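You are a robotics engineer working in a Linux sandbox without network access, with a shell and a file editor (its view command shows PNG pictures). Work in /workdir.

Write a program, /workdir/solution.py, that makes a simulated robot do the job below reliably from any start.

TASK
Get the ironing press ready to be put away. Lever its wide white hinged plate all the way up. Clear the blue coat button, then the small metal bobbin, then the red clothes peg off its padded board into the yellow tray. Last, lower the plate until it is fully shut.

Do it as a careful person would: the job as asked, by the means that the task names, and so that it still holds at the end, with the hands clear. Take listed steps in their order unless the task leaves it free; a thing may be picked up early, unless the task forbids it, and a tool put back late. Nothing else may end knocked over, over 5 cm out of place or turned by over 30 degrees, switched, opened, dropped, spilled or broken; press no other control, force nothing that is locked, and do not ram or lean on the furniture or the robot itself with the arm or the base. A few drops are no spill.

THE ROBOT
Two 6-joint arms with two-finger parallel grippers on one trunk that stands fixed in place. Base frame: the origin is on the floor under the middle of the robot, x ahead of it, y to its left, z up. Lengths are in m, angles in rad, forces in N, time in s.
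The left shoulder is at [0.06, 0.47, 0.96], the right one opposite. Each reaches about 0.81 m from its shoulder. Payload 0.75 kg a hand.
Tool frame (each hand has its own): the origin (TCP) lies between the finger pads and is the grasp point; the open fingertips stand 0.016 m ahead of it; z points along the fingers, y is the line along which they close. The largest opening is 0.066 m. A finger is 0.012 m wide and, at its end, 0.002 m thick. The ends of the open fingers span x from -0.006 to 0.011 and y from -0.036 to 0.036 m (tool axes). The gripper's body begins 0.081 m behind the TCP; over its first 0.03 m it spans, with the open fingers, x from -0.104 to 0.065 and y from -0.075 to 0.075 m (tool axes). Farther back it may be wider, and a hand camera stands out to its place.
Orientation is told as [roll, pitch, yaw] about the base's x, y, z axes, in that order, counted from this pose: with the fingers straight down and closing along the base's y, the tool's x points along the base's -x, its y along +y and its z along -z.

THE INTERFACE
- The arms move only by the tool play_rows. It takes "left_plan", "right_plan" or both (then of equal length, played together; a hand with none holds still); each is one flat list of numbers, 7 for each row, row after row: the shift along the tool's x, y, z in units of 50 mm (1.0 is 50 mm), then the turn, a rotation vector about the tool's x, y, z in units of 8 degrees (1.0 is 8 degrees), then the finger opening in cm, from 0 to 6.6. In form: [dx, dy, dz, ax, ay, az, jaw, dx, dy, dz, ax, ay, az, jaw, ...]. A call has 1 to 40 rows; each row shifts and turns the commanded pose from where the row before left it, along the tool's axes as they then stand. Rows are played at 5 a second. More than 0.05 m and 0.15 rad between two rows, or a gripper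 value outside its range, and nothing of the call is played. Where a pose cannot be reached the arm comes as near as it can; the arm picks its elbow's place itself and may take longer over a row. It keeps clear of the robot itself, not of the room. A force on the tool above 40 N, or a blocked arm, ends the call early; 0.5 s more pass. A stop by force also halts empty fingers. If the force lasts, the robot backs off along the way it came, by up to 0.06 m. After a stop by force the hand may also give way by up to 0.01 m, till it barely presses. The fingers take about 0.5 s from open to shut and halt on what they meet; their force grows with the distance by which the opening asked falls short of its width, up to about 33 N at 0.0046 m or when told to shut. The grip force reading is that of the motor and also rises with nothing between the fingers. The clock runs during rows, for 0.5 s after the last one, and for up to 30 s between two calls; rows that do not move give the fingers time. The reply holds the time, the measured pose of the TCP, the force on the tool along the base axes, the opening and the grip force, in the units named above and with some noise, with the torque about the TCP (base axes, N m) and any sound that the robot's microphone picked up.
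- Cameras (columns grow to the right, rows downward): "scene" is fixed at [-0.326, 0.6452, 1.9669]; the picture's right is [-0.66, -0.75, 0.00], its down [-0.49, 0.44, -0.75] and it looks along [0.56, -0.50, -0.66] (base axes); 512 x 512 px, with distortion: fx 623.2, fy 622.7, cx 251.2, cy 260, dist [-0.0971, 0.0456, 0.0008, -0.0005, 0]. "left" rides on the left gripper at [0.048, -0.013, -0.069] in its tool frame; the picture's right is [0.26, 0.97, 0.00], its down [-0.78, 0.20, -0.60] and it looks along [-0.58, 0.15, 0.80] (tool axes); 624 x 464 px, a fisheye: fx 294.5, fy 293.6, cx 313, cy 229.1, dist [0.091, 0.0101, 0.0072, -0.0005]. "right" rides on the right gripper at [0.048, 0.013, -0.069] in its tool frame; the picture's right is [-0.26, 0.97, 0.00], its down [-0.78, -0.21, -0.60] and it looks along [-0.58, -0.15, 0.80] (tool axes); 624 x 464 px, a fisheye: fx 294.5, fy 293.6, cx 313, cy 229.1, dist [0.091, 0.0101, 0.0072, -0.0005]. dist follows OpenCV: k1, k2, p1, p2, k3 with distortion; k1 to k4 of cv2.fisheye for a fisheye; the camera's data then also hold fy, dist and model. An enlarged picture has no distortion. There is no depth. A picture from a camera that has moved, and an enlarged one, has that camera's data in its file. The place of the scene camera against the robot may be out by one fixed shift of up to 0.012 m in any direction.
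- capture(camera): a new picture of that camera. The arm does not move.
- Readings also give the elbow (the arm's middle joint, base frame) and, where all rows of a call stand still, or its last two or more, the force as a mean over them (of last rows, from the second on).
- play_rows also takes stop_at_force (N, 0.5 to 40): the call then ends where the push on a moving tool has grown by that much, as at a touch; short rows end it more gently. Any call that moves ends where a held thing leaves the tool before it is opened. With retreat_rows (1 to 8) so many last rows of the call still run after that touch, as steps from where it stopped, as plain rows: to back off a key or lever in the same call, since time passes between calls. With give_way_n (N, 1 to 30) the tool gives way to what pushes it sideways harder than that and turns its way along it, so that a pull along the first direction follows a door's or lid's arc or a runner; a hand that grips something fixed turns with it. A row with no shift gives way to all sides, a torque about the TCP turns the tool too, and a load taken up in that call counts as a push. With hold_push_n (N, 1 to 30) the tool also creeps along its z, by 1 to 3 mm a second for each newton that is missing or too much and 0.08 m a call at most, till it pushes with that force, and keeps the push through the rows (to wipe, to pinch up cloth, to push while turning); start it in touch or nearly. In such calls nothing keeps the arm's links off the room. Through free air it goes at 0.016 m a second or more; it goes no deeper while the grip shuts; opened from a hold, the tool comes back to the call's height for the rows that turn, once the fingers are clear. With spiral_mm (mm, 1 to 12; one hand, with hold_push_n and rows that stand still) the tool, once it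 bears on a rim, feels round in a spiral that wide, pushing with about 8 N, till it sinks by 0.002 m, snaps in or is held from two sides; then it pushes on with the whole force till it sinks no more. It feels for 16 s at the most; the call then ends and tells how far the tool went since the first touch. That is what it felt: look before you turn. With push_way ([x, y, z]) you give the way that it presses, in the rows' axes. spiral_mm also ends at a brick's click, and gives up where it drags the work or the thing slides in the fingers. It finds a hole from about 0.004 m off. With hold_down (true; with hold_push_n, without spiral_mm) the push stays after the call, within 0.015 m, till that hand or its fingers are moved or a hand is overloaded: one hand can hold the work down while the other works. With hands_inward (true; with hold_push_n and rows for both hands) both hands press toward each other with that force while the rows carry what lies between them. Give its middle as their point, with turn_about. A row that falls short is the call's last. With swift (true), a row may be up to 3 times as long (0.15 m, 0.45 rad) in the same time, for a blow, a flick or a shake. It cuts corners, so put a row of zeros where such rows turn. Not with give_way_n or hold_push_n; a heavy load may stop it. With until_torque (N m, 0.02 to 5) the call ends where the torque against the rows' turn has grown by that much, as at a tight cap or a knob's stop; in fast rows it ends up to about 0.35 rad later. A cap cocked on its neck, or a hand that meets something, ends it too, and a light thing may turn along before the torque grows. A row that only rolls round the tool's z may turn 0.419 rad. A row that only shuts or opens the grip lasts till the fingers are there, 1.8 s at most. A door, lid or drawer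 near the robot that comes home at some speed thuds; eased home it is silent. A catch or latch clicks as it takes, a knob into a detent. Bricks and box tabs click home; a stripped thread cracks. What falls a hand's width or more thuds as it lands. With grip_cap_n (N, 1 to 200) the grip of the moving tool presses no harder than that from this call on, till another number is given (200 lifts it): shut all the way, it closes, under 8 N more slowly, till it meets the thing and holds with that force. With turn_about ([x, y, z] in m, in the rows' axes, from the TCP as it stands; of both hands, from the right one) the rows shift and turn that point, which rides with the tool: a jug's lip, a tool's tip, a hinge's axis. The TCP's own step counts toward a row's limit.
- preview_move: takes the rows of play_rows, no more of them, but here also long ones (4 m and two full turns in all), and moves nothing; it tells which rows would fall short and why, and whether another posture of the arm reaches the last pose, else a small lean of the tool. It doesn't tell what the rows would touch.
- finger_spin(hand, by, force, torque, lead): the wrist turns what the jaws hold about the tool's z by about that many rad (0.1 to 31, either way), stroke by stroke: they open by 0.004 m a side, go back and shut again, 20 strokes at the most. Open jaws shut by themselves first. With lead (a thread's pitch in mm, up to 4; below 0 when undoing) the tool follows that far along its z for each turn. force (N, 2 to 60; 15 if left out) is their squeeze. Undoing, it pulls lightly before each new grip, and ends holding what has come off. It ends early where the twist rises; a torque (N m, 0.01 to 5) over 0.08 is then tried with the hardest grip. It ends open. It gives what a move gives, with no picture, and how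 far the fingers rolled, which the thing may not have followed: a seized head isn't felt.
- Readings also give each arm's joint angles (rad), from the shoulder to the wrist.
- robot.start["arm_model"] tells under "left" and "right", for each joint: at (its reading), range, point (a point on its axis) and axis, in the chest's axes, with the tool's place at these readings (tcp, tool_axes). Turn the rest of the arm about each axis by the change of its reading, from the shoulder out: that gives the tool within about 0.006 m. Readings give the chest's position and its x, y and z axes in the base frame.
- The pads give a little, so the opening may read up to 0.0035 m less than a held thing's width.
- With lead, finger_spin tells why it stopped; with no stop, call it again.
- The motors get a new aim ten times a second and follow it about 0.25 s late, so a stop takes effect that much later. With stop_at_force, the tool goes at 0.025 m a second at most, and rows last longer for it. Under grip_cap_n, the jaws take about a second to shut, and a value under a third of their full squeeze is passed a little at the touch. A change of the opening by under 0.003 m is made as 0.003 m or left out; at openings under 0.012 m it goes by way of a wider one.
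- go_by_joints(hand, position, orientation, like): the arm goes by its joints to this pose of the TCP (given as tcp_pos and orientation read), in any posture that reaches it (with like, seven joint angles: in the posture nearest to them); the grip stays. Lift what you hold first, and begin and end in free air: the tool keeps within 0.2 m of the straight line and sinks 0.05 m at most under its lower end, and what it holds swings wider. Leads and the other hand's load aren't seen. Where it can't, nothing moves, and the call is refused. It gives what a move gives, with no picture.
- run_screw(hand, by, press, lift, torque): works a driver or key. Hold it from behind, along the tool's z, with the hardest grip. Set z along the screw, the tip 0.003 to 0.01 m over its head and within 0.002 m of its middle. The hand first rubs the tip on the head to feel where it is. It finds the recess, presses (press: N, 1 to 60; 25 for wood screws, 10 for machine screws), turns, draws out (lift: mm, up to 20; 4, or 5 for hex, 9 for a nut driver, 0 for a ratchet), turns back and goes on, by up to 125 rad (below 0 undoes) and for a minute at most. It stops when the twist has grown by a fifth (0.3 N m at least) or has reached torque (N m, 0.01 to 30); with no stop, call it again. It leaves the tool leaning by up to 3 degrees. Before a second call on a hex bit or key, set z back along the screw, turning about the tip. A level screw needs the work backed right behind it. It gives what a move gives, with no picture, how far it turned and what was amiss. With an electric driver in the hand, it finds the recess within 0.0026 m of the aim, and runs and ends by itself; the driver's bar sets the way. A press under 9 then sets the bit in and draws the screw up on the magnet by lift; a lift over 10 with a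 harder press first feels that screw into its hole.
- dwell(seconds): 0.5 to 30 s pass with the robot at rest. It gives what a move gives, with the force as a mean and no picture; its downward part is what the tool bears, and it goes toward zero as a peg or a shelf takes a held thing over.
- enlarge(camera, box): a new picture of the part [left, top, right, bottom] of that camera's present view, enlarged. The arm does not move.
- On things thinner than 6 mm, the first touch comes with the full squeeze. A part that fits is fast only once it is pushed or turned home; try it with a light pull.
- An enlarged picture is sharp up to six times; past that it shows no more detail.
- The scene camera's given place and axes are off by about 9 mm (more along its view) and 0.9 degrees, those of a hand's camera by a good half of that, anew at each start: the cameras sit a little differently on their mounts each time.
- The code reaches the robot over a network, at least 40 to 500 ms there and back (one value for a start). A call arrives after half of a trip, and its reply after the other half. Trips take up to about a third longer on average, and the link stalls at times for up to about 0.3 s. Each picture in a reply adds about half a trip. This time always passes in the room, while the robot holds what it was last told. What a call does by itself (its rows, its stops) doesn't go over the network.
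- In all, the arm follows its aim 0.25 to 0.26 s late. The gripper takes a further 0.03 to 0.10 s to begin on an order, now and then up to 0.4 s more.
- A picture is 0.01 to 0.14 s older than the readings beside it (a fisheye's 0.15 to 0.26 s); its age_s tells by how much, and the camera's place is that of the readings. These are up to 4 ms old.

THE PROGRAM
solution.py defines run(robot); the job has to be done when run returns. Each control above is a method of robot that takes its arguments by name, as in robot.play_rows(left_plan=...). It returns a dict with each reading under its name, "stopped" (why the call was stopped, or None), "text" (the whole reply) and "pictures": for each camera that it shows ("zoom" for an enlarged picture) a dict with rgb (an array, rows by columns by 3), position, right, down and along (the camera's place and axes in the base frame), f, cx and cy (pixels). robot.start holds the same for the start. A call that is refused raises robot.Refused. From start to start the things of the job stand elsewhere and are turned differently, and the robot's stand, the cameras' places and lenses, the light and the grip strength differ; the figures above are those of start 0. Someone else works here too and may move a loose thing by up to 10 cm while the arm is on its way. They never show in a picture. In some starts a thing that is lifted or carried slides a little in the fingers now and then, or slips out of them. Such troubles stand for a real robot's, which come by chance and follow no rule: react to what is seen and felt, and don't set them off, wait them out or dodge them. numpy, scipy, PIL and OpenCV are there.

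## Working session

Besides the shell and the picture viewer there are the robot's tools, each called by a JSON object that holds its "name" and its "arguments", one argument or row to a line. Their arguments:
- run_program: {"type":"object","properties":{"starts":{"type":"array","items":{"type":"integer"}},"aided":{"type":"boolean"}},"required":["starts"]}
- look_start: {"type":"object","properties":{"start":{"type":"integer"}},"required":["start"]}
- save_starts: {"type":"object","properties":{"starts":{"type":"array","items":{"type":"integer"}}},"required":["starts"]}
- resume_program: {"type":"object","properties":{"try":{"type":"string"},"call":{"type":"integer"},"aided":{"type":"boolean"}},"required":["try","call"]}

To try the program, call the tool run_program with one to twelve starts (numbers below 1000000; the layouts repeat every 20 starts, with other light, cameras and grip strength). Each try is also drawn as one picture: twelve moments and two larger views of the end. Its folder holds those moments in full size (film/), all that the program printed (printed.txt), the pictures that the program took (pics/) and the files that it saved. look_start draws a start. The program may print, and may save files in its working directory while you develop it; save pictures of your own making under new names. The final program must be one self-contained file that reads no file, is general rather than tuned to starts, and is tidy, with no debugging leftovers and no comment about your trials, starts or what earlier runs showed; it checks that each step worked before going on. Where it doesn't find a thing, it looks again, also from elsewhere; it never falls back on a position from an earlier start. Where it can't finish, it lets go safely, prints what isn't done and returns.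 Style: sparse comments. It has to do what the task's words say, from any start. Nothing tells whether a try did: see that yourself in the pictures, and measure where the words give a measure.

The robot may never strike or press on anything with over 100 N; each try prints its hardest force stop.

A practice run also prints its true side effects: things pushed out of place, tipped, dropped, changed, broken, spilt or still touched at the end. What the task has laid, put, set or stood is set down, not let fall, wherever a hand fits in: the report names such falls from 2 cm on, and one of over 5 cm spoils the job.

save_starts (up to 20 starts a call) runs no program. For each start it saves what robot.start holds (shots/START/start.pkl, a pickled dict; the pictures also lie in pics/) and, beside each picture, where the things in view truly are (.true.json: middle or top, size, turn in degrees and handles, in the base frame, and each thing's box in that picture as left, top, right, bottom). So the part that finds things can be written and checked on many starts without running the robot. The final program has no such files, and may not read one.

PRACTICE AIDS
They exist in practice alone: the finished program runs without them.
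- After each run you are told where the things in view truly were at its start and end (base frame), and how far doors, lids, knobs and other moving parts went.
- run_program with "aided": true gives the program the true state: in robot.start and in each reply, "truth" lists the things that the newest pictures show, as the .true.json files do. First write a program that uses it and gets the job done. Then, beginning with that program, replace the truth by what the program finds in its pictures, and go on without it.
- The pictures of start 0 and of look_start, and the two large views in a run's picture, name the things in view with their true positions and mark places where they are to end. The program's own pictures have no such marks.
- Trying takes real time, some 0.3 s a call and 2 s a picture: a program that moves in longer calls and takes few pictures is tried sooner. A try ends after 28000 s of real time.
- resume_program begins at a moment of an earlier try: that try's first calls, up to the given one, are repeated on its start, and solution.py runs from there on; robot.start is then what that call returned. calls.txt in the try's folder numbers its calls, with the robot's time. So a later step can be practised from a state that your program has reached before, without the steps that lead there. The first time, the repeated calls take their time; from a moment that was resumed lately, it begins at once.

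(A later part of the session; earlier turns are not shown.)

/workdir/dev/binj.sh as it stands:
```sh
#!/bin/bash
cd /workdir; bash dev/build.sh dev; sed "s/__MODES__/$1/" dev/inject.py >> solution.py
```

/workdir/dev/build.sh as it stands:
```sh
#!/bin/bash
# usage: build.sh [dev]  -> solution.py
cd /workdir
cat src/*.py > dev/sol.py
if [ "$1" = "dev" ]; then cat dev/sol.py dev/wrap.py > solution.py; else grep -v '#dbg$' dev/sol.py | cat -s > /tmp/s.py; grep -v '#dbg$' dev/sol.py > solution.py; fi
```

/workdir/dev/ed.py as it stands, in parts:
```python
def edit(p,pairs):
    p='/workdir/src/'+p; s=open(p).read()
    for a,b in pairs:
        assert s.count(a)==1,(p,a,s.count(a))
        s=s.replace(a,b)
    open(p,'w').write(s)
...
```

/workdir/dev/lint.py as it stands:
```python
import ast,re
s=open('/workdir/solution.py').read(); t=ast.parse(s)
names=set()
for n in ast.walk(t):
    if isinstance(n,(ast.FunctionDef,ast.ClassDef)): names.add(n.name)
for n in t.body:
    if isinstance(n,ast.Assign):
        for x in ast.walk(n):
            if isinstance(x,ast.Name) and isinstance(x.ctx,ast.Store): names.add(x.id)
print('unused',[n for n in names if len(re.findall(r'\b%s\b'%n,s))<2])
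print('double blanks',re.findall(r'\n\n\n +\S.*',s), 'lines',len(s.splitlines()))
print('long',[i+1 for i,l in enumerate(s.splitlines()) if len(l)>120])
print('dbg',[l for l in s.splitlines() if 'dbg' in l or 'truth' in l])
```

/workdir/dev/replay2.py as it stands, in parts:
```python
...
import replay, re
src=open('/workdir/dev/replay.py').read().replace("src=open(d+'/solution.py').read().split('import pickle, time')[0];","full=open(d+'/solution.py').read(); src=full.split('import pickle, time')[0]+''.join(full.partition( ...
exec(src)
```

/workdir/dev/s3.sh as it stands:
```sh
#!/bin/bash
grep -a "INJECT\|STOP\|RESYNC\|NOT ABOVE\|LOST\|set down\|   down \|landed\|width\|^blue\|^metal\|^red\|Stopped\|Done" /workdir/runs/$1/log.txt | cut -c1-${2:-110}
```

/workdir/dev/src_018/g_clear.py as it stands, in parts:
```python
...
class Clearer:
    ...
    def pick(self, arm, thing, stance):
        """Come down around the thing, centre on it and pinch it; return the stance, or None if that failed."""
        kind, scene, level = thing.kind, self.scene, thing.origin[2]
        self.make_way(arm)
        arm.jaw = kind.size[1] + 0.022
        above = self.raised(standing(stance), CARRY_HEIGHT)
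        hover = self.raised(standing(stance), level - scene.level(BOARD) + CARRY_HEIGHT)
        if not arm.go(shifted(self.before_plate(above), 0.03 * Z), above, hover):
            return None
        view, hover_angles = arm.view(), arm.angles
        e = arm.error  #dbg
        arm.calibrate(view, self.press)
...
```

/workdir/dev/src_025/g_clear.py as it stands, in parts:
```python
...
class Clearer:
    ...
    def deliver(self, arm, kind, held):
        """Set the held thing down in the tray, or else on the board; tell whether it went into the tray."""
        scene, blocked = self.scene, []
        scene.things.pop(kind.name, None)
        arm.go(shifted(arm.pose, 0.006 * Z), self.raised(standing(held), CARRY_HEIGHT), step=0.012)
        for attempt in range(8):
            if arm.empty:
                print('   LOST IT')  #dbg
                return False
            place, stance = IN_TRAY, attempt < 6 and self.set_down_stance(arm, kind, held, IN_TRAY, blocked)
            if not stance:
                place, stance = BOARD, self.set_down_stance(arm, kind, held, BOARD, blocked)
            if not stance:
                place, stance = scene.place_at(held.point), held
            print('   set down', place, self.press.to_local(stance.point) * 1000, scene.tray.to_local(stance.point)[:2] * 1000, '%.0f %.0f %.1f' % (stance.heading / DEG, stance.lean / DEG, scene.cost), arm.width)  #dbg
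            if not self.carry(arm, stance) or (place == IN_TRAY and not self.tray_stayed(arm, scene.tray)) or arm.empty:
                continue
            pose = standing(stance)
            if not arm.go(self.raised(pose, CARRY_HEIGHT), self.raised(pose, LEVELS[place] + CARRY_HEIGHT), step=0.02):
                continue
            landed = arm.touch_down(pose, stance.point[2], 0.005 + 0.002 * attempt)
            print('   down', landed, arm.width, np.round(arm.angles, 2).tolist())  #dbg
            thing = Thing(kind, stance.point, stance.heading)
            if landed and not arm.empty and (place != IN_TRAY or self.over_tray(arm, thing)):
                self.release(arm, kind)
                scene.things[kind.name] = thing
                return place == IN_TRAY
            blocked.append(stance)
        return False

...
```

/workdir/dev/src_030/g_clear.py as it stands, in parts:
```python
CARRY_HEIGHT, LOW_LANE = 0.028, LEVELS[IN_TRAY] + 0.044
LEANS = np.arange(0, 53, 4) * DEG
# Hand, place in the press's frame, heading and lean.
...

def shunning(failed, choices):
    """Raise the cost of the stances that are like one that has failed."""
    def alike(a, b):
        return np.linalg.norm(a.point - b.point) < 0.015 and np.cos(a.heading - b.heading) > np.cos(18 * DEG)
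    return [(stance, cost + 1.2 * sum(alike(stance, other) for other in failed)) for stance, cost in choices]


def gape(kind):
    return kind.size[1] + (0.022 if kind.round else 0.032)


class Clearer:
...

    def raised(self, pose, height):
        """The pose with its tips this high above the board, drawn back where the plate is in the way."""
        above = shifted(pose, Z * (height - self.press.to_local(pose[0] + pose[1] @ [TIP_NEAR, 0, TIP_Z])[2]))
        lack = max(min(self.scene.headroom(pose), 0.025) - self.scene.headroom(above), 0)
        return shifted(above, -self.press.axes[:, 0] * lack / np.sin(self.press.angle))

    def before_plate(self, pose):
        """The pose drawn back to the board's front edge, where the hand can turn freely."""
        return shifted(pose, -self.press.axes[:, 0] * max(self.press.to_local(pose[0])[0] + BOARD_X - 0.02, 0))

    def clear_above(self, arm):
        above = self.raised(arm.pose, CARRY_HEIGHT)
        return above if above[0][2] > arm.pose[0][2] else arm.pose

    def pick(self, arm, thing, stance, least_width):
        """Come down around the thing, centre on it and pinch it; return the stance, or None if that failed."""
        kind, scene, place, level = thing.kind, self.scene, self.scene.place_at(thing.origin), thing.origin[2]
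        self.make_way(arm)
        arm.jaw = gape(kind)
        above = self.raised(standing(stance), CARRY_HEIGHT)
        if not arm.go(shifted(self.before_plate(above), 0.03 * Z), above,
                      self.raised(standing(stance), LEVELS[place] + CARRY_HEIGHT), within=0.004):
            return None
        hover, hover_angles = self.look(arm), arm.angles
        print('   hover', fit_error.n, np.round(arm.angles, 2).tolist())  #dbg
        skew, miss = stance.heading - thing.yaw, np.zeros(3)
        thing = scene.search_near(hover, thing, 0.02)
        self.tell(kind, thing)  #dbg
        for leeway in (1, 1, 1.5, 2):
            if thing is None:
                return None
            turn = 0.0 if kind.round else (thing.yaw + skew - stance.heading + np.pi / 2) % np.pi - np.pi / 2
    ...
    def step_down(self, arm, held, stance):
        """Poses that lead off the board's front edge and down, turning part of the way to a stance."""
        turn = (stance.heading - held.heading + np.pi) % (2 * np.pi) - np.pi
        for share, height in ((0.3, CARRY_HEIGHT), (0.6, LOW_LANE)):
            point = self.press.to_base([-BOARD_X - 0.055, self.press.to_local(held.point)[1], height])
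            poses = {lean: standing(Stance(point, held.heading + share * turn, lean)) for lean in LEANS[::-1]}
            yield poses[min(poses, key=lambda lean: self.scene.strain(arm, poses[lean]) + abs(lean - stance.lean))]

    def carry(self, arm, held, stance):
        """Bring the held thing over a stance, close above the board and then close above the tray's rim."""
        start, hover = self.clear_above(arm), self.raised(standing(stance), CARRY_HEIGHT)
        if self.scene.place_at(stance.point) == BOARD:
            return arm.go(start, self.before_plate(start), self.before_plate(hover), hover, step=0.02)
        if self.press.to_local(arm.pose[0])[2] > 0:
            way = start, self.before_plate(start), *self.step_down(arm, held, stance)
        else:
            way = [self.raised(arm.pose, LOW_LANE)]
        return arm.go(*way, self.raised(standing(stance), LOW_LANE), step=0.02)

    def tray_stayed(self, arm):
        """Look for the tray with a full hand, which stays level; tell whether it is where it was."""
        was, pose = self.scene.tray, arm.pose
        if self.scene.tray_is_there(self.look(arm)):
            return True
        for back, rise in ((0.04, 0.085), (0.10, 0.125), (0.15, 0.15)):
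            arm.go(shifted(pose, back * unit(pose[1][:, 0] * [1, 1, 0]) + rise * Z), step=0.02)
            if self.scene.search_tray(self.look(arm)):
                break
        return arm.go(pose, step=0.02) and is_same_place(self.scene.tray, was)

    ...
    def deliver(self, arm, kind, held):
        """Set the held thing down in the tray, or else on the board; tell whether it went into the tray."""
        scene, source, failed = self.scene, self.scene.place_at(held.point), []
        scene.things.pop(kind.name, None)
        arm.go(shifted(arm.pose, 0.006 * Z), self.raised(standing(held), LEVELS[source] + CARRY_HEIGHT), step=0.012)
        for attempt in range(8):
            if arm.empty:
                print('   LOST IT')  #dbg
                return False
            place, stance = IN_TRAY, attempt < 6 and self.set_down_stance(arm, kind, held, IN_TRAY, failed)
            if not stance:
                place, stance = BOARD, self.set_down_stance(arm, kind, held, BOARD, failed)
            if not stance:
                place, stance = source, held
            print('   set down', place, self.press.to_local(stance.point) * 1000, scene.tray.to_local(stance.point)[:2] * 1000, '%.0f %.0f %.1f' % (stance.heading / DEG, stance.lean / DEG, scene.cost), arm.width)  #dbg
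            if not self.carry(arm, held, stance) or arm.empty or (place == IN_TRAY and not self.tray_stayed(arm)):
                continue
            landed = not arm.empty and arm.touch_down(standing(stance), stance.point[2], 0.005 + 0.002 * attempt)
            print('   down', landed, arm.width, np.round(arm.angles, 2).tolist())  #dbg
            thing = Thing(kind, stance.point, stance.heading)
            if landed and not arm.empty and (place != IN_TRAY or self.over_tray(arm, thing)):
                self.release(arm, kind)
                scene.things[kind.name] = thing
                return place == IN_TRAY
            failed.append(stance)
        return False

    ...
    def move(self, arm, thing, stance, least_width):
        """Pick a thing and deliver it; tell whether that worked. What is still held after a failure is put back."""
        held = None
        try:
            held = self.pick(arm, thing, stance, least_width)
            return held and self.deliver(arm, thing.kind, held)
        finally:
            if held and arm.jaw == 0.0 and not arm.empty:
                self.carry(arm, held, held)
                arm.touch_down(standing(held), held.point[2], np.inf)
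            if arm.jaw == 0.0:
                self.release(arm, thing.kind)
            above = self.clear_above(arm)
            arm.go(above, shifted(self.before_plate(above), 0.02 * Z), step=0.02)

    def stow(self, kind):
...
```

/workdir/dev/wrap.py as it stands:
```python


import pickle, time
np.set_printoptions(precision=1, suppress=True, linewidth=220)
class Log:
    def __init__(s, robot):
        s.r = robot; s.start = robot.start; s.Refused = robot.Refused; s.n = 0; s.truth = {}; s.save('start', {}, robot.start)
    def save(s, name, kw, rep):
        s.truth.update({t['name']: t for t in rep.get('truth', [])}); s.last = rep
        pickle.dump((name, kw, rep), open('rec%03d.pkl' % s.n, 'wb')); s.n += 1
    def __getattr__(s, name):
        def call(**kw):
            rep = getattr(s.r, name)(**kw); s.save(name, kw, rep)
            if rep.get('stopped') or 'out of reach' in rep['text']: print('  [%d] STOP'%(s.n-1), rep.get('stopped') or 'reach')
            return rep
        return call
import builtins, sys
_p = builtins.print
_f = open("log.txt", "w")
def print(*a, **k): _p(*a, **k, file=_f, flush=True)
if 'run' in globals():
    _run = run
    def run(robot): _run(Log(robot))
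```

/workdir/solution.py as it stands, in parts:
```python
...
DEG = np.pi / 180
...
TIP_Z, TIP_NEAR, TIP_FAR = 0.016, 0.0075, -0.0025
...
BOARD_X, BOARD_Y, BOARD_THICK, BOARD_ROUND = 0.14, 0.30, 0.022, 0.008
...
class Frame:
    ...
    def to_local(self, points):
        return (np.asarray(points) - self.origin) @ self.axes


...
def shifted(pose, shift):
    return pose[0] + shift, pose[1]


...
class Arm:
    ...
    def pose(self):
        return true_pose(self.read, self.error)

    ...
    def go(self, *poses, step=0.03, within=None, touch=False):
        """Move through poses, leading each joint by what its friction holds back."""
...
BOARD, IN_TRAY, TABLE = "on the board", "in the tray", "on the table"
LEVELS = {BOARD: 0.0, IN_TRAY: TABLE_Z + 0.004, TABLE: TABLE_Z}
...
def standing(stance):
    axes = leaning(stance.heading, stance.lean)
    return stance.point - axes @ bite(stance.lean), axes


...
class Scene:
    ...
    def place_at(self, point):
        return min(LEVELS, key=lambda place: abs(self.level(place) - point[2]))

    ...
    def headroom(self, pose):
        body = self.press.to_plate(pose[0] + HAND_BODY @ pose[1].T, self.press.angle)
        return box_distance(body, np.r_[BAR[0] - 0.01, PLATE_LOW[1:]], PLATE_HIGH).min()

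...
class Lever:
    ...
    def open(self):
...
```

```bash
cd /workdir && bash dev/build.sh; for s in 45 41 43 54; do echo == $s; bash dev/s3.sh 030_start$s 100 | grep -av "landed\|width" | head -32; grep -a "slipped\|there?" runs/030_start$s/log.txt; done
```

```text
== 45
  [36] STOP stopped in row 3 (right hand): the force on the tool passed its limit at 40 N (the readi
blue coat button left -50 48 1.6
INJECT blue coat button drop
   set down in the tray [-187.3  335.9  -81. ] [ 34. -19.] 36 32 1.3 0.0203
INJECT drop at [-146.5   23.8   14.7]
   LOST IT
blue coat button left -10 48 5.9
  [68] STOP stopped in row 12 (left hand): the force on the tool passed its limit at 44 N (the readi
blue coat button left -10 48 7.1
   RESYNC left [-21.8  64.8  17.9  35.5 -28.1  12. ]
  [75] STOP stopped in row 2 (left hand): the force on the tool passed its limit at 42 N (the readin
blue coat button left -10 48 8.4
   RESYNC left [-18.3  72.1  12.   22.6 -30.    9.2]
  [82] STOP stopped in row 2 (left hand): the force on the tool passed its limit at 48 N (the readin
blue coat button left -10 48 9.5
  [88] STOP stopped in row 12 (left hand): the force on the tool passed its limit at 40 N (the readi
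blue coat button left -10 48 10.7
   RESYNC left [-20.8  69.5  10.3  28.  -24.1   3.1]
  [95] STOP stopped in row 2 (left hand): the force on the tool passed its limit at 48 N (the readin
blue coat button left -10 48 11.9
  [101] STOP stopped in row 12 (left hand): the force on the tool passed its limit at 41 N (the read
blue coat button left -10 48 13.1
  [107] STOP stopped in row 12 (left hand): the force on the tool passed its limit at 56 N (the read
blue coat button left -10 48 14.3
  [113] STOP stopped in row 12 (left hand): the force on the tool passed its limit at 44 N (the read
blue coat button left -10 48 15.5
   RESYNC left [-20.7  64.1  21.2  22.1 -36.8   6. ]
  [120] STOP stopped in row 2 (left hand): the force on the tool passed its limit at 55 N (the readi
Stopped because the blue coat button could not be moved. Not done: put the blue coat button into the
== 41
blue coat button left -51 24 0.4
INJECT blue coat button drop
   set down in the tray [-186.   99.  -81.] [-34. -19.] -41 24 0.6 0.0204
INJECT drop at [-151.1   20.4   14.4]
   LOST IT
Stopped because the blue coat button was not found. Not done: put the blue coat button into the tray
== 43
blue coat button left -47 28 0.7
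blue coat button left -53 28 0.6
blue coat button left -23 32 1.0
INJECT blue coat button drop
   set down in the tray [-191.6  121.4  -81. ] [34. 19.] -36 24 0.4 0.0202
INJECT drop at [-193.1   65.5  -39.4]
   LOST IT
blue coat button left -9 12 3.5
      NOT ABOVE [ 5.2 -4.8 13.2] [10.6 58.9 27.1 26.9 14.1 19.7]
blue coat button left -39 16 3.6
   set down in the tray [-201.4  187.6  -81. ] [-25.  19.] -21 16 0.6 0.0205
   down True 0.0205 [0.8, 0.4, 1.89, -0.11, 0.63, 0.54]
metal bobbin left -42 12 0.0
INJECT metal bobbin drop
   set down in the tray [-200.5  136.4  -81. ] [34. 19.] -36 16 0.1 0.02
INJECT drop at [-197.8  114.9  -38.2]
   LOST IT
red clothes peg left -89 12 0.6
INJECT red clothes peg drop
   set down in the tray [-233.4  167.4  -81. ] [ -0. -11.] -66 16 0.5 0.0131
INJECT drop at [-150.9  185.6   25.2]
   LOST IT
Stopped because the red clothes peg lies out of reach. Not done: put the red clothes peg into the tr
      tray there? [-5.  0.  0.] 0.45
The metal bobbin slipped and fell into the tray.
== 54
blue coat button left -52 36 0.8
INJECT blue coat button drop
   set down in the tray [-172.   171.2  -81. ] [-25. -19.] -22 32 1.0 0.0202
INJECT drop at [-172.4   21.7   17.5]
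   LOST IT
blue coat button left -15 20 1.0
  [74] STOP reach
  [75] STOP reach
blue coat button left -15 20 2.2
   set down in the tray [-168.5  177.2  -81. ] [-25. -19.] -6 16 0.9 0.0204
   down True 0.0204 [0.98, 0.56, 1.61, -0.31, 0.85, 1.01]
metal bobbin left -48 16 0.1
INJECT metal bobbin drop
   set down in the tray [-168.4  230.7  -81. ] [ 25. -19.] -5 16 0.7 0.0199
INJECT drop at [-182.9  163.8  -47.7]
   LOST IT
red clothes peg left 270 12 0.5
INJECT red clothes peg drop
   set down in the tray [-187.4  230.7  -81. ] [25.  0.] -20 16 2.3 0.0132
INJECT drop at [-186.9  215.7  -36.8]
   LOST IT
Done: the button, the bobbin and the peg are in the tray, and the press is shut.
      tray there? [-3.7 -5.   0. ] 0.48
The metal bobbin slipped and fell into the tray.
The red clothes peg slipped and fell into the tray.
```

```bash
cd /workdir/dev && cat > /tmp/e8.py <<'EOF'
import sys; sys.path.insert(0, '/workdir/dev')
from ed import edit
s=open('/workdir/src/g_clear.py').read()
def part(a,b): i=s.index(a); return s[i:s.index(b,i)]
edit('g_clear.py', [
("LEANS = np.arange", "NEAR_EDGE, OFF_EDGE = 0.02 - BOARD_X, -0.055 - BOARD_X\nLEANS = np.arange"),
(part("def shunning(", "def gape("), '''def shunning(failed, choices):
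    """Raise the cost of the stances that are like one that has failed, and drop those that keep failing."""
    def alike(a, b):
        return np.linalg.norm(a.point - b.point) < 0.015 and np.cos(a.heading - b.heading) > np.cos(18 * DEG)
    counts = [sum(alike(stance, other) for other in failed) for stance, _ in choices]
    return [(stance, cost + 1.2 * count) for (stance, cost), count in zip(choices, counts) if count < 4]


'''),
(part("    def raised(", "    def pick("), '''    def is_low(self, pose):
        return self.press.to_local(pose[0])[2] < 0

    def raised(self, pose, height):
        """The pose with its tips at least this high above the board, drawn back where the plate is in the way."""
        tip = self.press.to_local(pose[0] + pose[1] @ [TIP_NEAR, 0, TIP_Z])
        above = shifted(pose, Z * max(height - tip[2], 0))
        lack = max(min(self.scene.headroom(pose), 0.025) - self.scene.headroom(above), 0)
        return shifted(above, -self.press.axes[:, 0] * lack / np.sin(self.press.angle))

    def drawn_back(self, pose, x):
        return shifted(pose, self.press.axes[:, 0] * min(x - self.press.to_local(pose[0])[0], 0))

    def way_out(self, pose):
        """Poses that lead from a thing's place into free air, clear of the plate and of the board's edge."""
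        if self.is_low(pose):
            hover = self.raised(pose, LOW_LANE)
            back = self.drawn_back(hover, OFF_EDGE)
            return hover, back, self.raised(shifted(back, 0.04 * pose[1][:, 0]), 2 * CARRY_HEIGHT)
        hover = self.raised(pose, CARRY_HEIGHT)
        return hover, shifted(self.drawn_back(hover, NEAR_EDGE), 0.03 * Z)

'''),
(part("        above = self.raised(standing(stance), CARRY_HEIGHT)\n        if not arm.go(shifted", "            return None\n        hover, hover_angles"),
 "        if not arm.go(*self.way_out(standing(stance))[::-1], within=0.004):\n"),
("        kind, scene, place, level = thing.kind, self.scene, self.scene.place_at(thing.origin), thing.origin[2]\n", "        kind, scene, level = thing.kind, self.scene, thing.origin[2]\n"),
("[-BOARD_X - 0.055, self.press", "[OFF_EDGE, self.press"),
(part("        start, hover = self.clear_above(arm)", "    def tray_stayed"), '''        out, into = self.way_out(arm.pose), self.way_out(standing(stance))[::-1]
        if self.scene.place_at(stance.point) == BOARD:
            way = *out, *into
        elif self.is_low(arm.pose):
            way = *out[:2], into[-1]
        else:
            way = out[0], self.drawn_back(out[0], NEAR_EDGE), *self.step_down(arm, held, stance), into[-1]
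        return arm.go(*way, step=0.02)

'''),
("        scene, source, failed = self.scene, self.scene.place_at(held.point), []\n", "        scene, failed = self.scene, []\n"),
("self.raised(standing(held), LEVELS[source] + CARRY_HEIGHT), step=0.012)", "self.way_out(standing(held))[0], step=0.012)"),
("place, stance = source, held", "place, stance = scene.place_at(held.point), held"),
("""            above = self.clear_above(arm)
            arm.go(above, shifted(self.before_plate(above), 0.02 * Z), step=0.02)
""", """            arm.go(*self.way_out(arm.pose), step=0.02)
"""),
])
EOF
python /tmp/e8.py; cd ..; bash dev/build.sh && python dev/lint.py; grep -n "before_plate\|clear_above" solution.py; cd dev && python smoke.py 029_start50 ../solution.py 2>&1 | tail -1 | cut -c1-150; time python t63.py 20
```

```text
unused ['run']
double blanks [] lines 1451
long []
dbg []
reached 163 of 164 calls 206 | Done: the button, the bobbin and the peg are in the tray, and the press is shut.
body fingers load forearm wrist jump miss spare rows high
blue coat button 20
[[ 13.93  15.7   16.    99.51   0.27   0.08   0.01   0.    15.     0.  ]
 [ 18.14  15.84  16.    99.51   0.35   0.09   0.01   0.07  17.85   0.  ]
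 [ 32.8   22.63  21.81 147.57   0.59   0.12   0.01   0.45  23.     0.  ]
 [ 68.83  26.    26.   171.85   0.7    0.26   0.12   0.59  33.25   0.  ]
 [ 69.32  26.    26.   188.59   0.77   0.27   1.86   0.66  38.     0.  ]]
metal bobbin 20
[[ 16.44  20.36  19.98  99.19   0.29   0.08   0.     0.34  15.     0.  ]
 [ 16.98  21.19  20.41  99.19   0.39   0.08   0.     0.39  15.95   0.  ]
 [ 25.    25.81  23.94 126.78   0.67   0.1    0.01   0.51  20.5    0.  ]
 [ 59.2   26.    26.   157.19   0.81   0.17   0.03   0.72  29.2    6.  ]
 [ 60.82  26.    26.   160.32   0.84   0.17   0.03   0.72  33.     6.  ]]
red clothes peg 20
[[ 13.66  15.6    8.63  68.69   0.35   0.07   0.     0.47  13.     0.  ]
 [ 14.1   15.64  12.72  79.33   0.37   0.07   0.     0.47  13.     0.  ]
 [ 25.02  20.68  21.84  88.37   0.79   0.1    0.01   0.67  18.5    6.  ]
 [ 25.8   27.98  23.89  93.4    0.96   0.26   0.03   0.89  35.    14.  ]
 [ 26.49  28.    23.92 117.1    1.02   0.26   0.03   0.89  35.    14.  ]]
(0, True, np.float64(0.58), np.float64(-0.04), 'left', -49, 52, 38, 40) [ 39.2   21.21  22.57 152.47   0.39   0.26   1.86   0.    38.     0.  ]
real	0m56.442s
user	1m41.085s
sys	0m0.151s
```

```bash
cd /workdir/dev && python - <<'EOF'
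from ed import edit
edit('g_clear.py', [("        return self.press.to_local(pose[0])[2] < 0\n", """        x, _, z = self.press.to_local(pose[0])
        return x < -BOARD_X and z < 0
""")])
EOF
cd ..; bash dev/build.sh && python dev/lint.py; cp src/*.py dev/src_030/; bash dev/binj.sh "['drop']"
```

```text
unused ['run']
double blanks [] lines 1452
long []
dbg []
```

{"name": "run_program", "arguments": {
  "starts": [45,54,42,49],
  "aided": true
}}

```text
start 45: the program ran to its end; ended at 455 s after 260 calls; force stops 1, the hardest at 40 N; side effects: none; picture: runs/031_start45/film.png
truly, at the start (base frame, m): ironing press plate middle [0.59, -0.09, 0.998], turned to 25.0 degrees (shut 0.0, open 60.0); coat button middle [0.52, -0.07, 0.887], turned 90.0 degrees; battery tray middle [0.374, 0.211, 0.811], turned -88.0 degrees; empty bobbin middle [0.51, 0.01, 0.891], turned 90.0 degrees; clothes peg middle [0.495, 0.1, 0.89], turned 90.0 degrees; sewing machine stitch dial middle [0.548, 0.48, 1.0], turned to 0.0 degrees (shut 0.0, open 180.0); red thread spool middle [0.64, 0.48, 1.106], turned 90.0 degrees; sewing machine handwheel middle [0.62, 0.418, 1.02], turned to 0.0 degrees (shut 0.0, open 360.0); sewing machine run switch middle [0.547, 0.48, 0.905], turned to -0.0 degrees (shut 0.0, open 50.0); bobbin winder spindle middle [0.63, 0.6, 1.083], turned to 0.0 degrees (shut 0.0, open 360.0); sewing machine winder switch middle [0.62, 0.66, 1.093], turned to -0.0 degrees (shut 0.0, open 50.0); sewing machine middle [0.595, 0.66, 0.97], turned -90.0 degrees
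truly, at the end (base frame, m): ironing press plate middle [0.586, -0.09, 0.921], turned to -0.0 degrees (shut 0.0, open 60.0); coat button middle [0.388, 0.18, 0.806], turned 134.0 degrees; battery tray middle [0.37, 0.208, 0.811], turned -89.0 degrees; empty bobbin middle [0.39, 0.236, 0.814], turned -128.0 degrees; clothes peg middle [0.358, 0.207, 0.809], turned 97.0 degrees
truly, parts that move: ironing press plate turns from 0 (shut) to 60 (open) degrees: 25 at the start, -0 to 60 on the way, -0 at the end; sewing machine stitch dial turns from 0 (shut) to 180 (open) degrees: 0 at the start, 0 to 0 on the way, 0 at the end; sewing machine handwheel turns from 0 (shut) to 360 (open) degrees: 0 at the start, 0 to 0 on the way, 0 at the end; sewing machine run switch turns from 0 (shut) to 50 (open) degrees: -0 at the start, -0 to -0 on the way, -0 at the end; bobbin winder spindle turns from 0 (shut) to 360 (open) degrees: 0 at the start, 0 to 0 on the way, 0 at the end; sewing machine winder switch turns from 0 (shut) to 50 (open) degrees: -0 at the start, -0 to -0 on the way, -0 at the end; ironing press heating shoe turns from -2 (shut) to 2 (open) degrees: 0.7 at the start, 0 to 1.2 on the way, 0 at the end; ironing press heat dial turns from 0 (shut) to 180 (open) degrees: 0 at the start, 0 to 0 on the way, 0 at the end

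start 54: the program ran to its end; ended at 285 s after 160 calls; force stops 0; side effects: peg was dropped, not set down; empty bobbin was let fall 3 cm into its place; clothes peg was let fall 5 cm into its place; picture: runs/031_start54/film.png
truly, at the start (base frame, m): ironing press plate middle [0.54, -0.09, 0.998], turned to 25.0 degrees (shut 0.0, open 60.0); coat button middle [0.47, -0.07, 0.887], turned 90.0 degrees; battery tray middle [0.34, 0.11, 0.811], turned 90.0 degrees; empty bobbin middle [0.46, 0.01, 0.891], turned 90.0 degrees; clothes peg middle [0.445, 0.1, 0.89], turned 90.0 degrees; sewing machine stitch dial middle [0.498, 0.48, 1.0], turned to 0.0 degrees (shut 0.0, open 180.0); red thread spool middle [0.59, 0.48, 1.106], turned 90.0 degrees; sewing machine handwheel middle [0.57, 0.418, 1.02], turned to 0.0 degrees (shut 0.0, open 360.0); bobbin winder spindle middle [0.58, 0.6, 1.083], turned to 0.0 degrees (shut 0.0, open 360.0); sewing machine run switch middle [0.497, 0.48, 0.905], turned to -0.0 degrees (shut 0.0, open 50.0); sewing machine winder switch middle [0.57, 0.66, 1.093], turned to -0.0 degrees (shut 0.0, open 50.0); sewing machine middle [0.545, 0.66, 0.97], turned -90.0 degrees
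truly, at the end (base frame, m): ironing press plate middle [0.536, -0.09, 0.921], turned to -0.0 degrees (shut 0.0, open 60.0); coat button middle [0.363, 0.097, 0.806], turned 104.0 degrees; battery tray middle [0.34, 0.118, 0.811], turned 90.0 degrees; empty bobbin middle [0.311, 0.083, 0.81], turned 51.0 degrees; clothes peg middle [0.325, 0.098, 0.809], turned 118.0 degrees; sewing machine stitch dial middle [0.498, 0.48, 1.0], turned to 0.0 degrees (shut 0.0, open 180.0); sewing machine handwheel middle [0.57, 0.418, 1.02], turned to 0.0 degrees (shut 0.0, open 360.0); ironing press heating shoe middle [0.53, -0.09, 0.892], turned to 0.0 degrees (shut -2.0, open 2.0)
truly, parts that move: ironing press plate turns from 0 (shut) to 60 (open) degrees: 25 at the start, -0 to 60 on the way, -0 at the end; sewing machine stitch dial turns from 0 (shut) to 180 (open) degrees: 0 at the start, 0 to 0 on the way, 0 at the end; sewing machine handwheel turns from 0 (shut) to 360 (open) degrees: 0 at the start, 0 to 0 on the way, 0 at the end; bobbin winder spindle turns from 0 (shut) to 360 (open) degrees: 0 at the start, 0 to 0 on the way, 0 at the end; sewing machine run switch turns from 0 (shut) to 50 (open) degrees: -0 at the start, -0 to -0 on the way, -0 at the end; sewing machine winder switch turns from 0 (shut) to 50 (open) degrees: -0 at the start, -0 to -0 on the way, -0 at the end; ironing press heating shoe turns from -2 (shut) to 2 (open) degrees: 0.7 at the start, 0 to 1.2 on the way, 0 at the end; right sewing drawer slides from 0 (shut) to 320 (open) mm: 0 at the start, 0 to 0 on the way, 0 at the end

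start 42: the program ran to its end; ended at 397 s after 214 calls; force stops 0; side effects: clothes peg was let fall 2 cm into its place; picture: runs/031_start42/film.png
truly, at the start (base frame, m): ironing press plate middle [0.59, -0.09, 0.998], turned to 25.0 degrees (shut 0.0, open 60.0); coat button middle [0.52, -0.07, 0.887], turned 90.0 degrees; battery tray middle [0.371, 0.149, 0.811], turned -84.0 degrees; empty bobbin middle [0.51, 0.01, 0.891], turned 90.0 degrees; clothes peg middle [0.495, 0.1, 0.89], turned 90.0 degrees; sewing machine stitch dial middle [0.548, 0.48, 1.0], turned to 0.0 degrees (shut 0.0, open 180.0); red thread spool middle [0.64, 0.48, 1.106], turned 90.0 degrees; sewing machine handwheel middle [0.62, 0.418, 1.02], turned to 0.0 degrees (shut 0.0, open 360.0); sewing machine run switch middle [0.547, 0.48, 0.905], turned to -0.0 degrees (shut 0.0, open 50.0); bobbin winder spindle middle [0.63, 0.6, 1.083], turned to 0.0 degrees (shut 0.0, open 360.0); sewing machine winder switch middle [0.62, 0.66, 1.093], turned to -0.0 degrees (shut 0.0, open 50.0); sewing machine middle [0.595, 0.66, 0.97], turned -90.0 degrees
truly, at the end (base frame, m): ironing press plate middle [0.586, -0.09, 0.921], turned to -0.0 degrees (shut 0.0, open 60.0); coat button middle [0.398, 0.128, 0.806], turned 140.0 degrees; battery tray middle [0.372, 0.153, 0.811], turned -84.0 degrees; empty bobbin middle [0.39, 0.18, 0.814], turned 24.0 degrees; clothes peg middle [0.373, 0.137, 0.809], turned 91.0 degrees
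truly, parts that move: ironing press plate turns from 0 (shut) to 60 (open) degrees: 25 at the start, -0 to 60 on the way, -0 at the end; sewing machine stitch dial turns from 0 (shut) to 180 (open) degrees: 0 at the start, 0 to 0 on the way, 0 at the end; sewing machine handwheel turns from 0 (shut) to 360 (open) degrees: 0 at the start, 0 to 0 on the way, 0 at the end; sewing machine run switch turns from 0 (shut) to 50 (open) degrees: -0 at the start, -0 to -0 on the way, -0 at the end; bobbin winder spindle turns from 0 (shut) to 360 (open) degrees: 0 at the start, 0 to 0 on the way, 0 at the end; sewing machine winder switch turns from 0 (shut) to 50 (open) degrees: -0 at the start, -0 to -0 on the way, -0 at the end; ironing press heating shoe turns from -2 (shut) to 2 (open) degrees: 0.7 at the start, 0 to 1.2 on the way, 0 at the end; ironing press heat dial turns from 0 (shut) to 180 (open) degrees: 0 at the start, 0 to 0 on the way, 0 at the end

start 49: the program ran to its end; ended at 367 s after 214 calls; force stops 0; side effects: clothes peg was let fall 4 cm into its place; picture: runs/031_start49/film.png
truly, at the start (base frame, m): ironing press plate middle [0.59, -0.04, 0.998], turned to 25.0 degrees (shut 0.0, open 60.0); coat button middle [0.52, -0.02, 0.887], turned 90.0 degrees; battery tray middle [0.371, 0.161, 0.811], turned -88.0 degrees; empty bobbin middle [0.51, 0.06, 0.891], turned 90.0 degrees; clothes peg middle [0.495, 0.15, 0.89], turned 90.0 degrees; sewing machine stitch dial middle [0.548, 0.53, 1.0], turned to 0.0 degrees (shut 0.0, open 180.0); sewing machine handwheel middle [0.62, 0.468, 1.02], turned to 0.0 degrees (shut 0.0, open 360.0); red thread spool middle [0.64, 0.53, 1.106], turned 90.0 degrees; sewing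 machine run switch middle [0.547, 0.53, 0.905], turned to -0.0 degrees (shut 0.0, open 50.0); bobbin winder spindle middle [0.63, 0.65, 1.083], turned to 0.0 degrees (shut 0.0, open 360.0); sewing machine winder switch middle [0.62, 0.71, 1.093], turned to -0.0 degrees (shut 0.0, open 50.0); sewing machine middle [0.595, 0.71, 0.97], turned -90.0 degrees
truly, at the end (base frame, m): ironing press plate middle [0.586, -0.04, 0.921], turned to -0.0 degrees (shut 0.0, open 60.0); coat button middle [0.398, 0.132, 0.806], turned 61.0 degrees; battery tray middle [0.376, 0.162, 0.811], turned -87.0 degrees; empty bobbin middle [0.393, 0.186, 0.814], turned 90.0 degrees; clothes peg middle [0.384, 0.164, 0.809], turned 156.0 degrees
truly, parts that move: ironing press plate turns from 0 (shut) to 60 (open) degrees: 25 at the start, 0 to 60 on the way, -0 at the end; sewing machine stitch dial turns from 0 (shut) to 180 (open) degrees: 0 at the start, 0 to 0 on the way, 0 at the end; sewing machine handwheel turns from 0 (shut) to 360 (open) degrees: 0 at the start, 0 to 0 on the way, 0 at the end; sewing machine run switch turns from 0 (shut) to 50 (open) degrees: -0 at the start, -0 to -0 on the way, -0 at the end; bobbin winder spindle turns from 0 (shut) to 360 (open) degrees: 0 at the start, 0 to 0 on the way, 0 at the end; sewing machine winder switch turns from 0 (shut) to 50 (open) degrees: -0 at the start, -0 to -0 on the way, -0 at the end; ironing press heating shoe turns from -2 (shut) to 2 (open) degrees: 0.7 at the start, 0 to 1.2 on the way, 0 at the end; right sewing drawer slides from 0 (shut) to 320 (open) mm: 0 at the start, 0 to 0 on the way, 0 at the end
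```

```bash
cd /workdir && bash dev/build.sh; for s in 45 54 42 49; do echo == $s; bash dev/s3.sh 031_start$s 90 | grep -av "landed\|INJECT [bmr]\|LOST" | head -32; grep -a "there?" runs/031_start$s/log.txt; done
```

```text
== 45
  [37] STOP stopped in row 3 (right hand): the force on the tool passed its limit at 40 N 
blue coat button left -50 48 1.5
   width 0.0203
   set down in the tray [-187.3  335.9  -81. ] [ 34. -19.] 36 32 1.3 0.0203
INJECT drop at [-193.8   22.6  -11.6]
blue coat button left -29 24 0.7
   width 0.0
blue coat button left -47 44 1.5
   width 0.0206
   set down in the tray [-184.7  270.3  -81. ] [-34. -19.] -39 16 1.1 0.0203
   down True 0.0203 [0.74, 0.38, 1.94, -0.07, 0.51, 0.13]
metal bobbin left -46 28 0.6
   width 0.0199
   set down in the tray [-186.6  323.5  -81. ] [ 25. -19.] -39 16 0.8 0.0199
INJECT drop at [-165.1   97.7   28.5]
metal bobbin left -8 12 0.4
   width 0.0185
   set down in the tray [-187.1  325.5  -81. ] [ 25. -19.] -39 8 0.6 0.0185
   down True 0.0185 [0.61, 0.35, 1.96, 0.02, 0.68, -0.08]
red clothes peg left 270 12 0.7
   width 0.0133
   set down in the tray [-224.1  297.8  -81. ] [-0. 19.] -99 16 2.2 0.0133
INJECT drop at [-191.5  191.8   20.5]
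red clothes peg left -55 24 8.0
   width 0.0133
   set down in the tray [-224.1  298.5  -81. ] [-0. 19.] -84 24 1.9 0.0133
   down True 0.0133 [0.56, 0.28, 2.15, 0.68, 0.52, -1.47]
Done: the button, the bobbin and the peg are in the tray, and the press is shut.
      tray there? [ 0.  -2.5  0. ] 0.44
      tray there? [ 0.  -1.2  0. ] 0.56
      tray there? [-3.7 -3.7  0. ] 0.43
== 54
blue coat button left -52 36 0.8
   width 0.0204
   set down in the tray [-170.6  174.1  -81. ] [-25. -19.] -21 32 1.0 0.0202
INJECT drop at [-194.9   22.6   16.6]
blue coat button left -16 16 0.7
   width 0.0207
   set down in the tray [-167.5  176.6  -81. ] [-25. -19.] -6 16 0.7 0.0207
   down True 0.0207 [0.98, 0.56, 1.61, -0.3, 0.85, 1.0]
metal bobbin left -48 16 0.1
   width 0.0202
   set down in the tray [-170.4  233.1  -81. ] [ 25. -19.] -5 16 0.8 0.0202
INJECT drop at [-179.3  181.7  -36.8]
red clothes peg left 270 12 0.5
   width 0.0132
   set down in the tray [-189.1  234.2  -81. ] [25.  0.] -20 16 2.2 0.0132
INJECT drop at [-193.5  189.9  -29.1]
Done: the button, the bobbin and the peg are in the tray, and the press is shut.
      tray there? [-1.2 -2.5  0. ] 0.47
== 42
blue coat button left -50 44 1.3
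   width 0.0204
   set down in the tray [-186.2  207.7  -81. ] [34. 19.] -31 24 0.8 0.0204
INJECT drop at [-188.1  133.1  -53.9]
blue coat button left -38 4 1.5
   width 0.0205
   set down in the tray [-185.2  216.7  -81. ] [25. 19.] -1 8 0.6 0.0205
   down True 0.0205 [0.84, 0.55, 1.6, -0.11, 0.87, 0.88]
metal bobbin left -46 28 0.6
metal bobbin left -52 44 1.1
   width 0.0199
   set down in the tray [-190.7  266.5  -81. ] [-25.  19.] -31 16 1.5 0.0198
INJECT drop at [-145.2    5.8   16.6]
metal bobbin left -27 24 1.0
   width 0.0219
   set down in the tray [-190.1  268.1  -81. ] [-25.  19.] -31 16 0.9 0.0218
   down True 0.0218 [0.75, 0.37, 1.95, -0.07, 0.53, 0.25]
red clothes peg left -90 12 0.5
   width 0.0132
   set down in the tray [-217.8  241.9  -81. ] [ -0. -11.] -76 8 1.7 0.0132
INJECT drop at [-208.   223.   -41.8]
Done: the button, the bobbin and the peg are in the tray, and the press is shut.
      tray there? [-1.2  2.5  0. ] 0.61
      tray there? [-2.5 -2.5  0. ] 0.58
== 49
blue coat button left -46 36 0.8
   width 0.0201
   set down in the tray [-188.2  168.7  -81. ] [34. 19.] -44 16 0.9 0.0201
  [60] STOP stopped in row 9 (left hand): the held thing left the tool; the commanded pose
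INJECT drop at [-167.2   21.3   26.1]
blue coat button left -10 16 0.6
   width 0.0205
   set down in the tray [-185.9  168.1  -81. ] [34. 19.] -44 16 0.4 0.0205
   down True 0.0205 [0.77, 0.46, 1.78, 0.08, 0.6, -0.04]
metal bobbin left -42 16 0.2
   width 0.0201
   set down in the tray [-184.4  229.2  -81. ] [-25.  19.] -14 16 0.7 0.0201
INJECT drop at [-194.5  100.6  -15.3]
metal bobbin left -51 4 2.9
   width 0.0217
   set down in the tray [-184.2  228.6  -81. ] [-25.  19.] 1 8 0.9 0.0186
   down True 0.0186 [0.73, 0.43, 1.81, -0.09, 0.76, 0.82]
red clothes peg left 270 12 0.6
   width 0.0133
   set down in the tray [-214.5  201.5  -81. ] [ -0. -11.] -89 8 1.7 0.0133
INJECT drop at [-201.2  187.4  -26.1]
   RESYNC left [ 53.7   2.4  10.9 -45.2  -5.5  44.8]
Done: the button, the bobbin and the peg are in the tray, and the press is shut.
      tray there? [-1.2 -1.2  0. ] 0.55
      tray there? [7.5 0.  0. ] 0.56
```

```bash
cd /workdir && wc -l solution.py src/*.py && ls runs | tail -20
```

```text
  1452 solution.py
   112 src/a_geom.py
   146 src/b_view.py
   188 src/c_press.py
   112 src/c_things.py
   240 src/d_arm.py
   173 src/e_scene.py
   184 src/f_job.py
   299 src/g_clear.py
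    40 src/z_run.py
  2946 total
027_start45
027_start47
027_start48
027_start51
028_start45
028_start47
028_start50
028_start52
029_start45
029_start47
029_start48
029_start50
030_start41
030_start43
030_start45
030_start54
031_start42
031_start45
031_start49
031_start54
```

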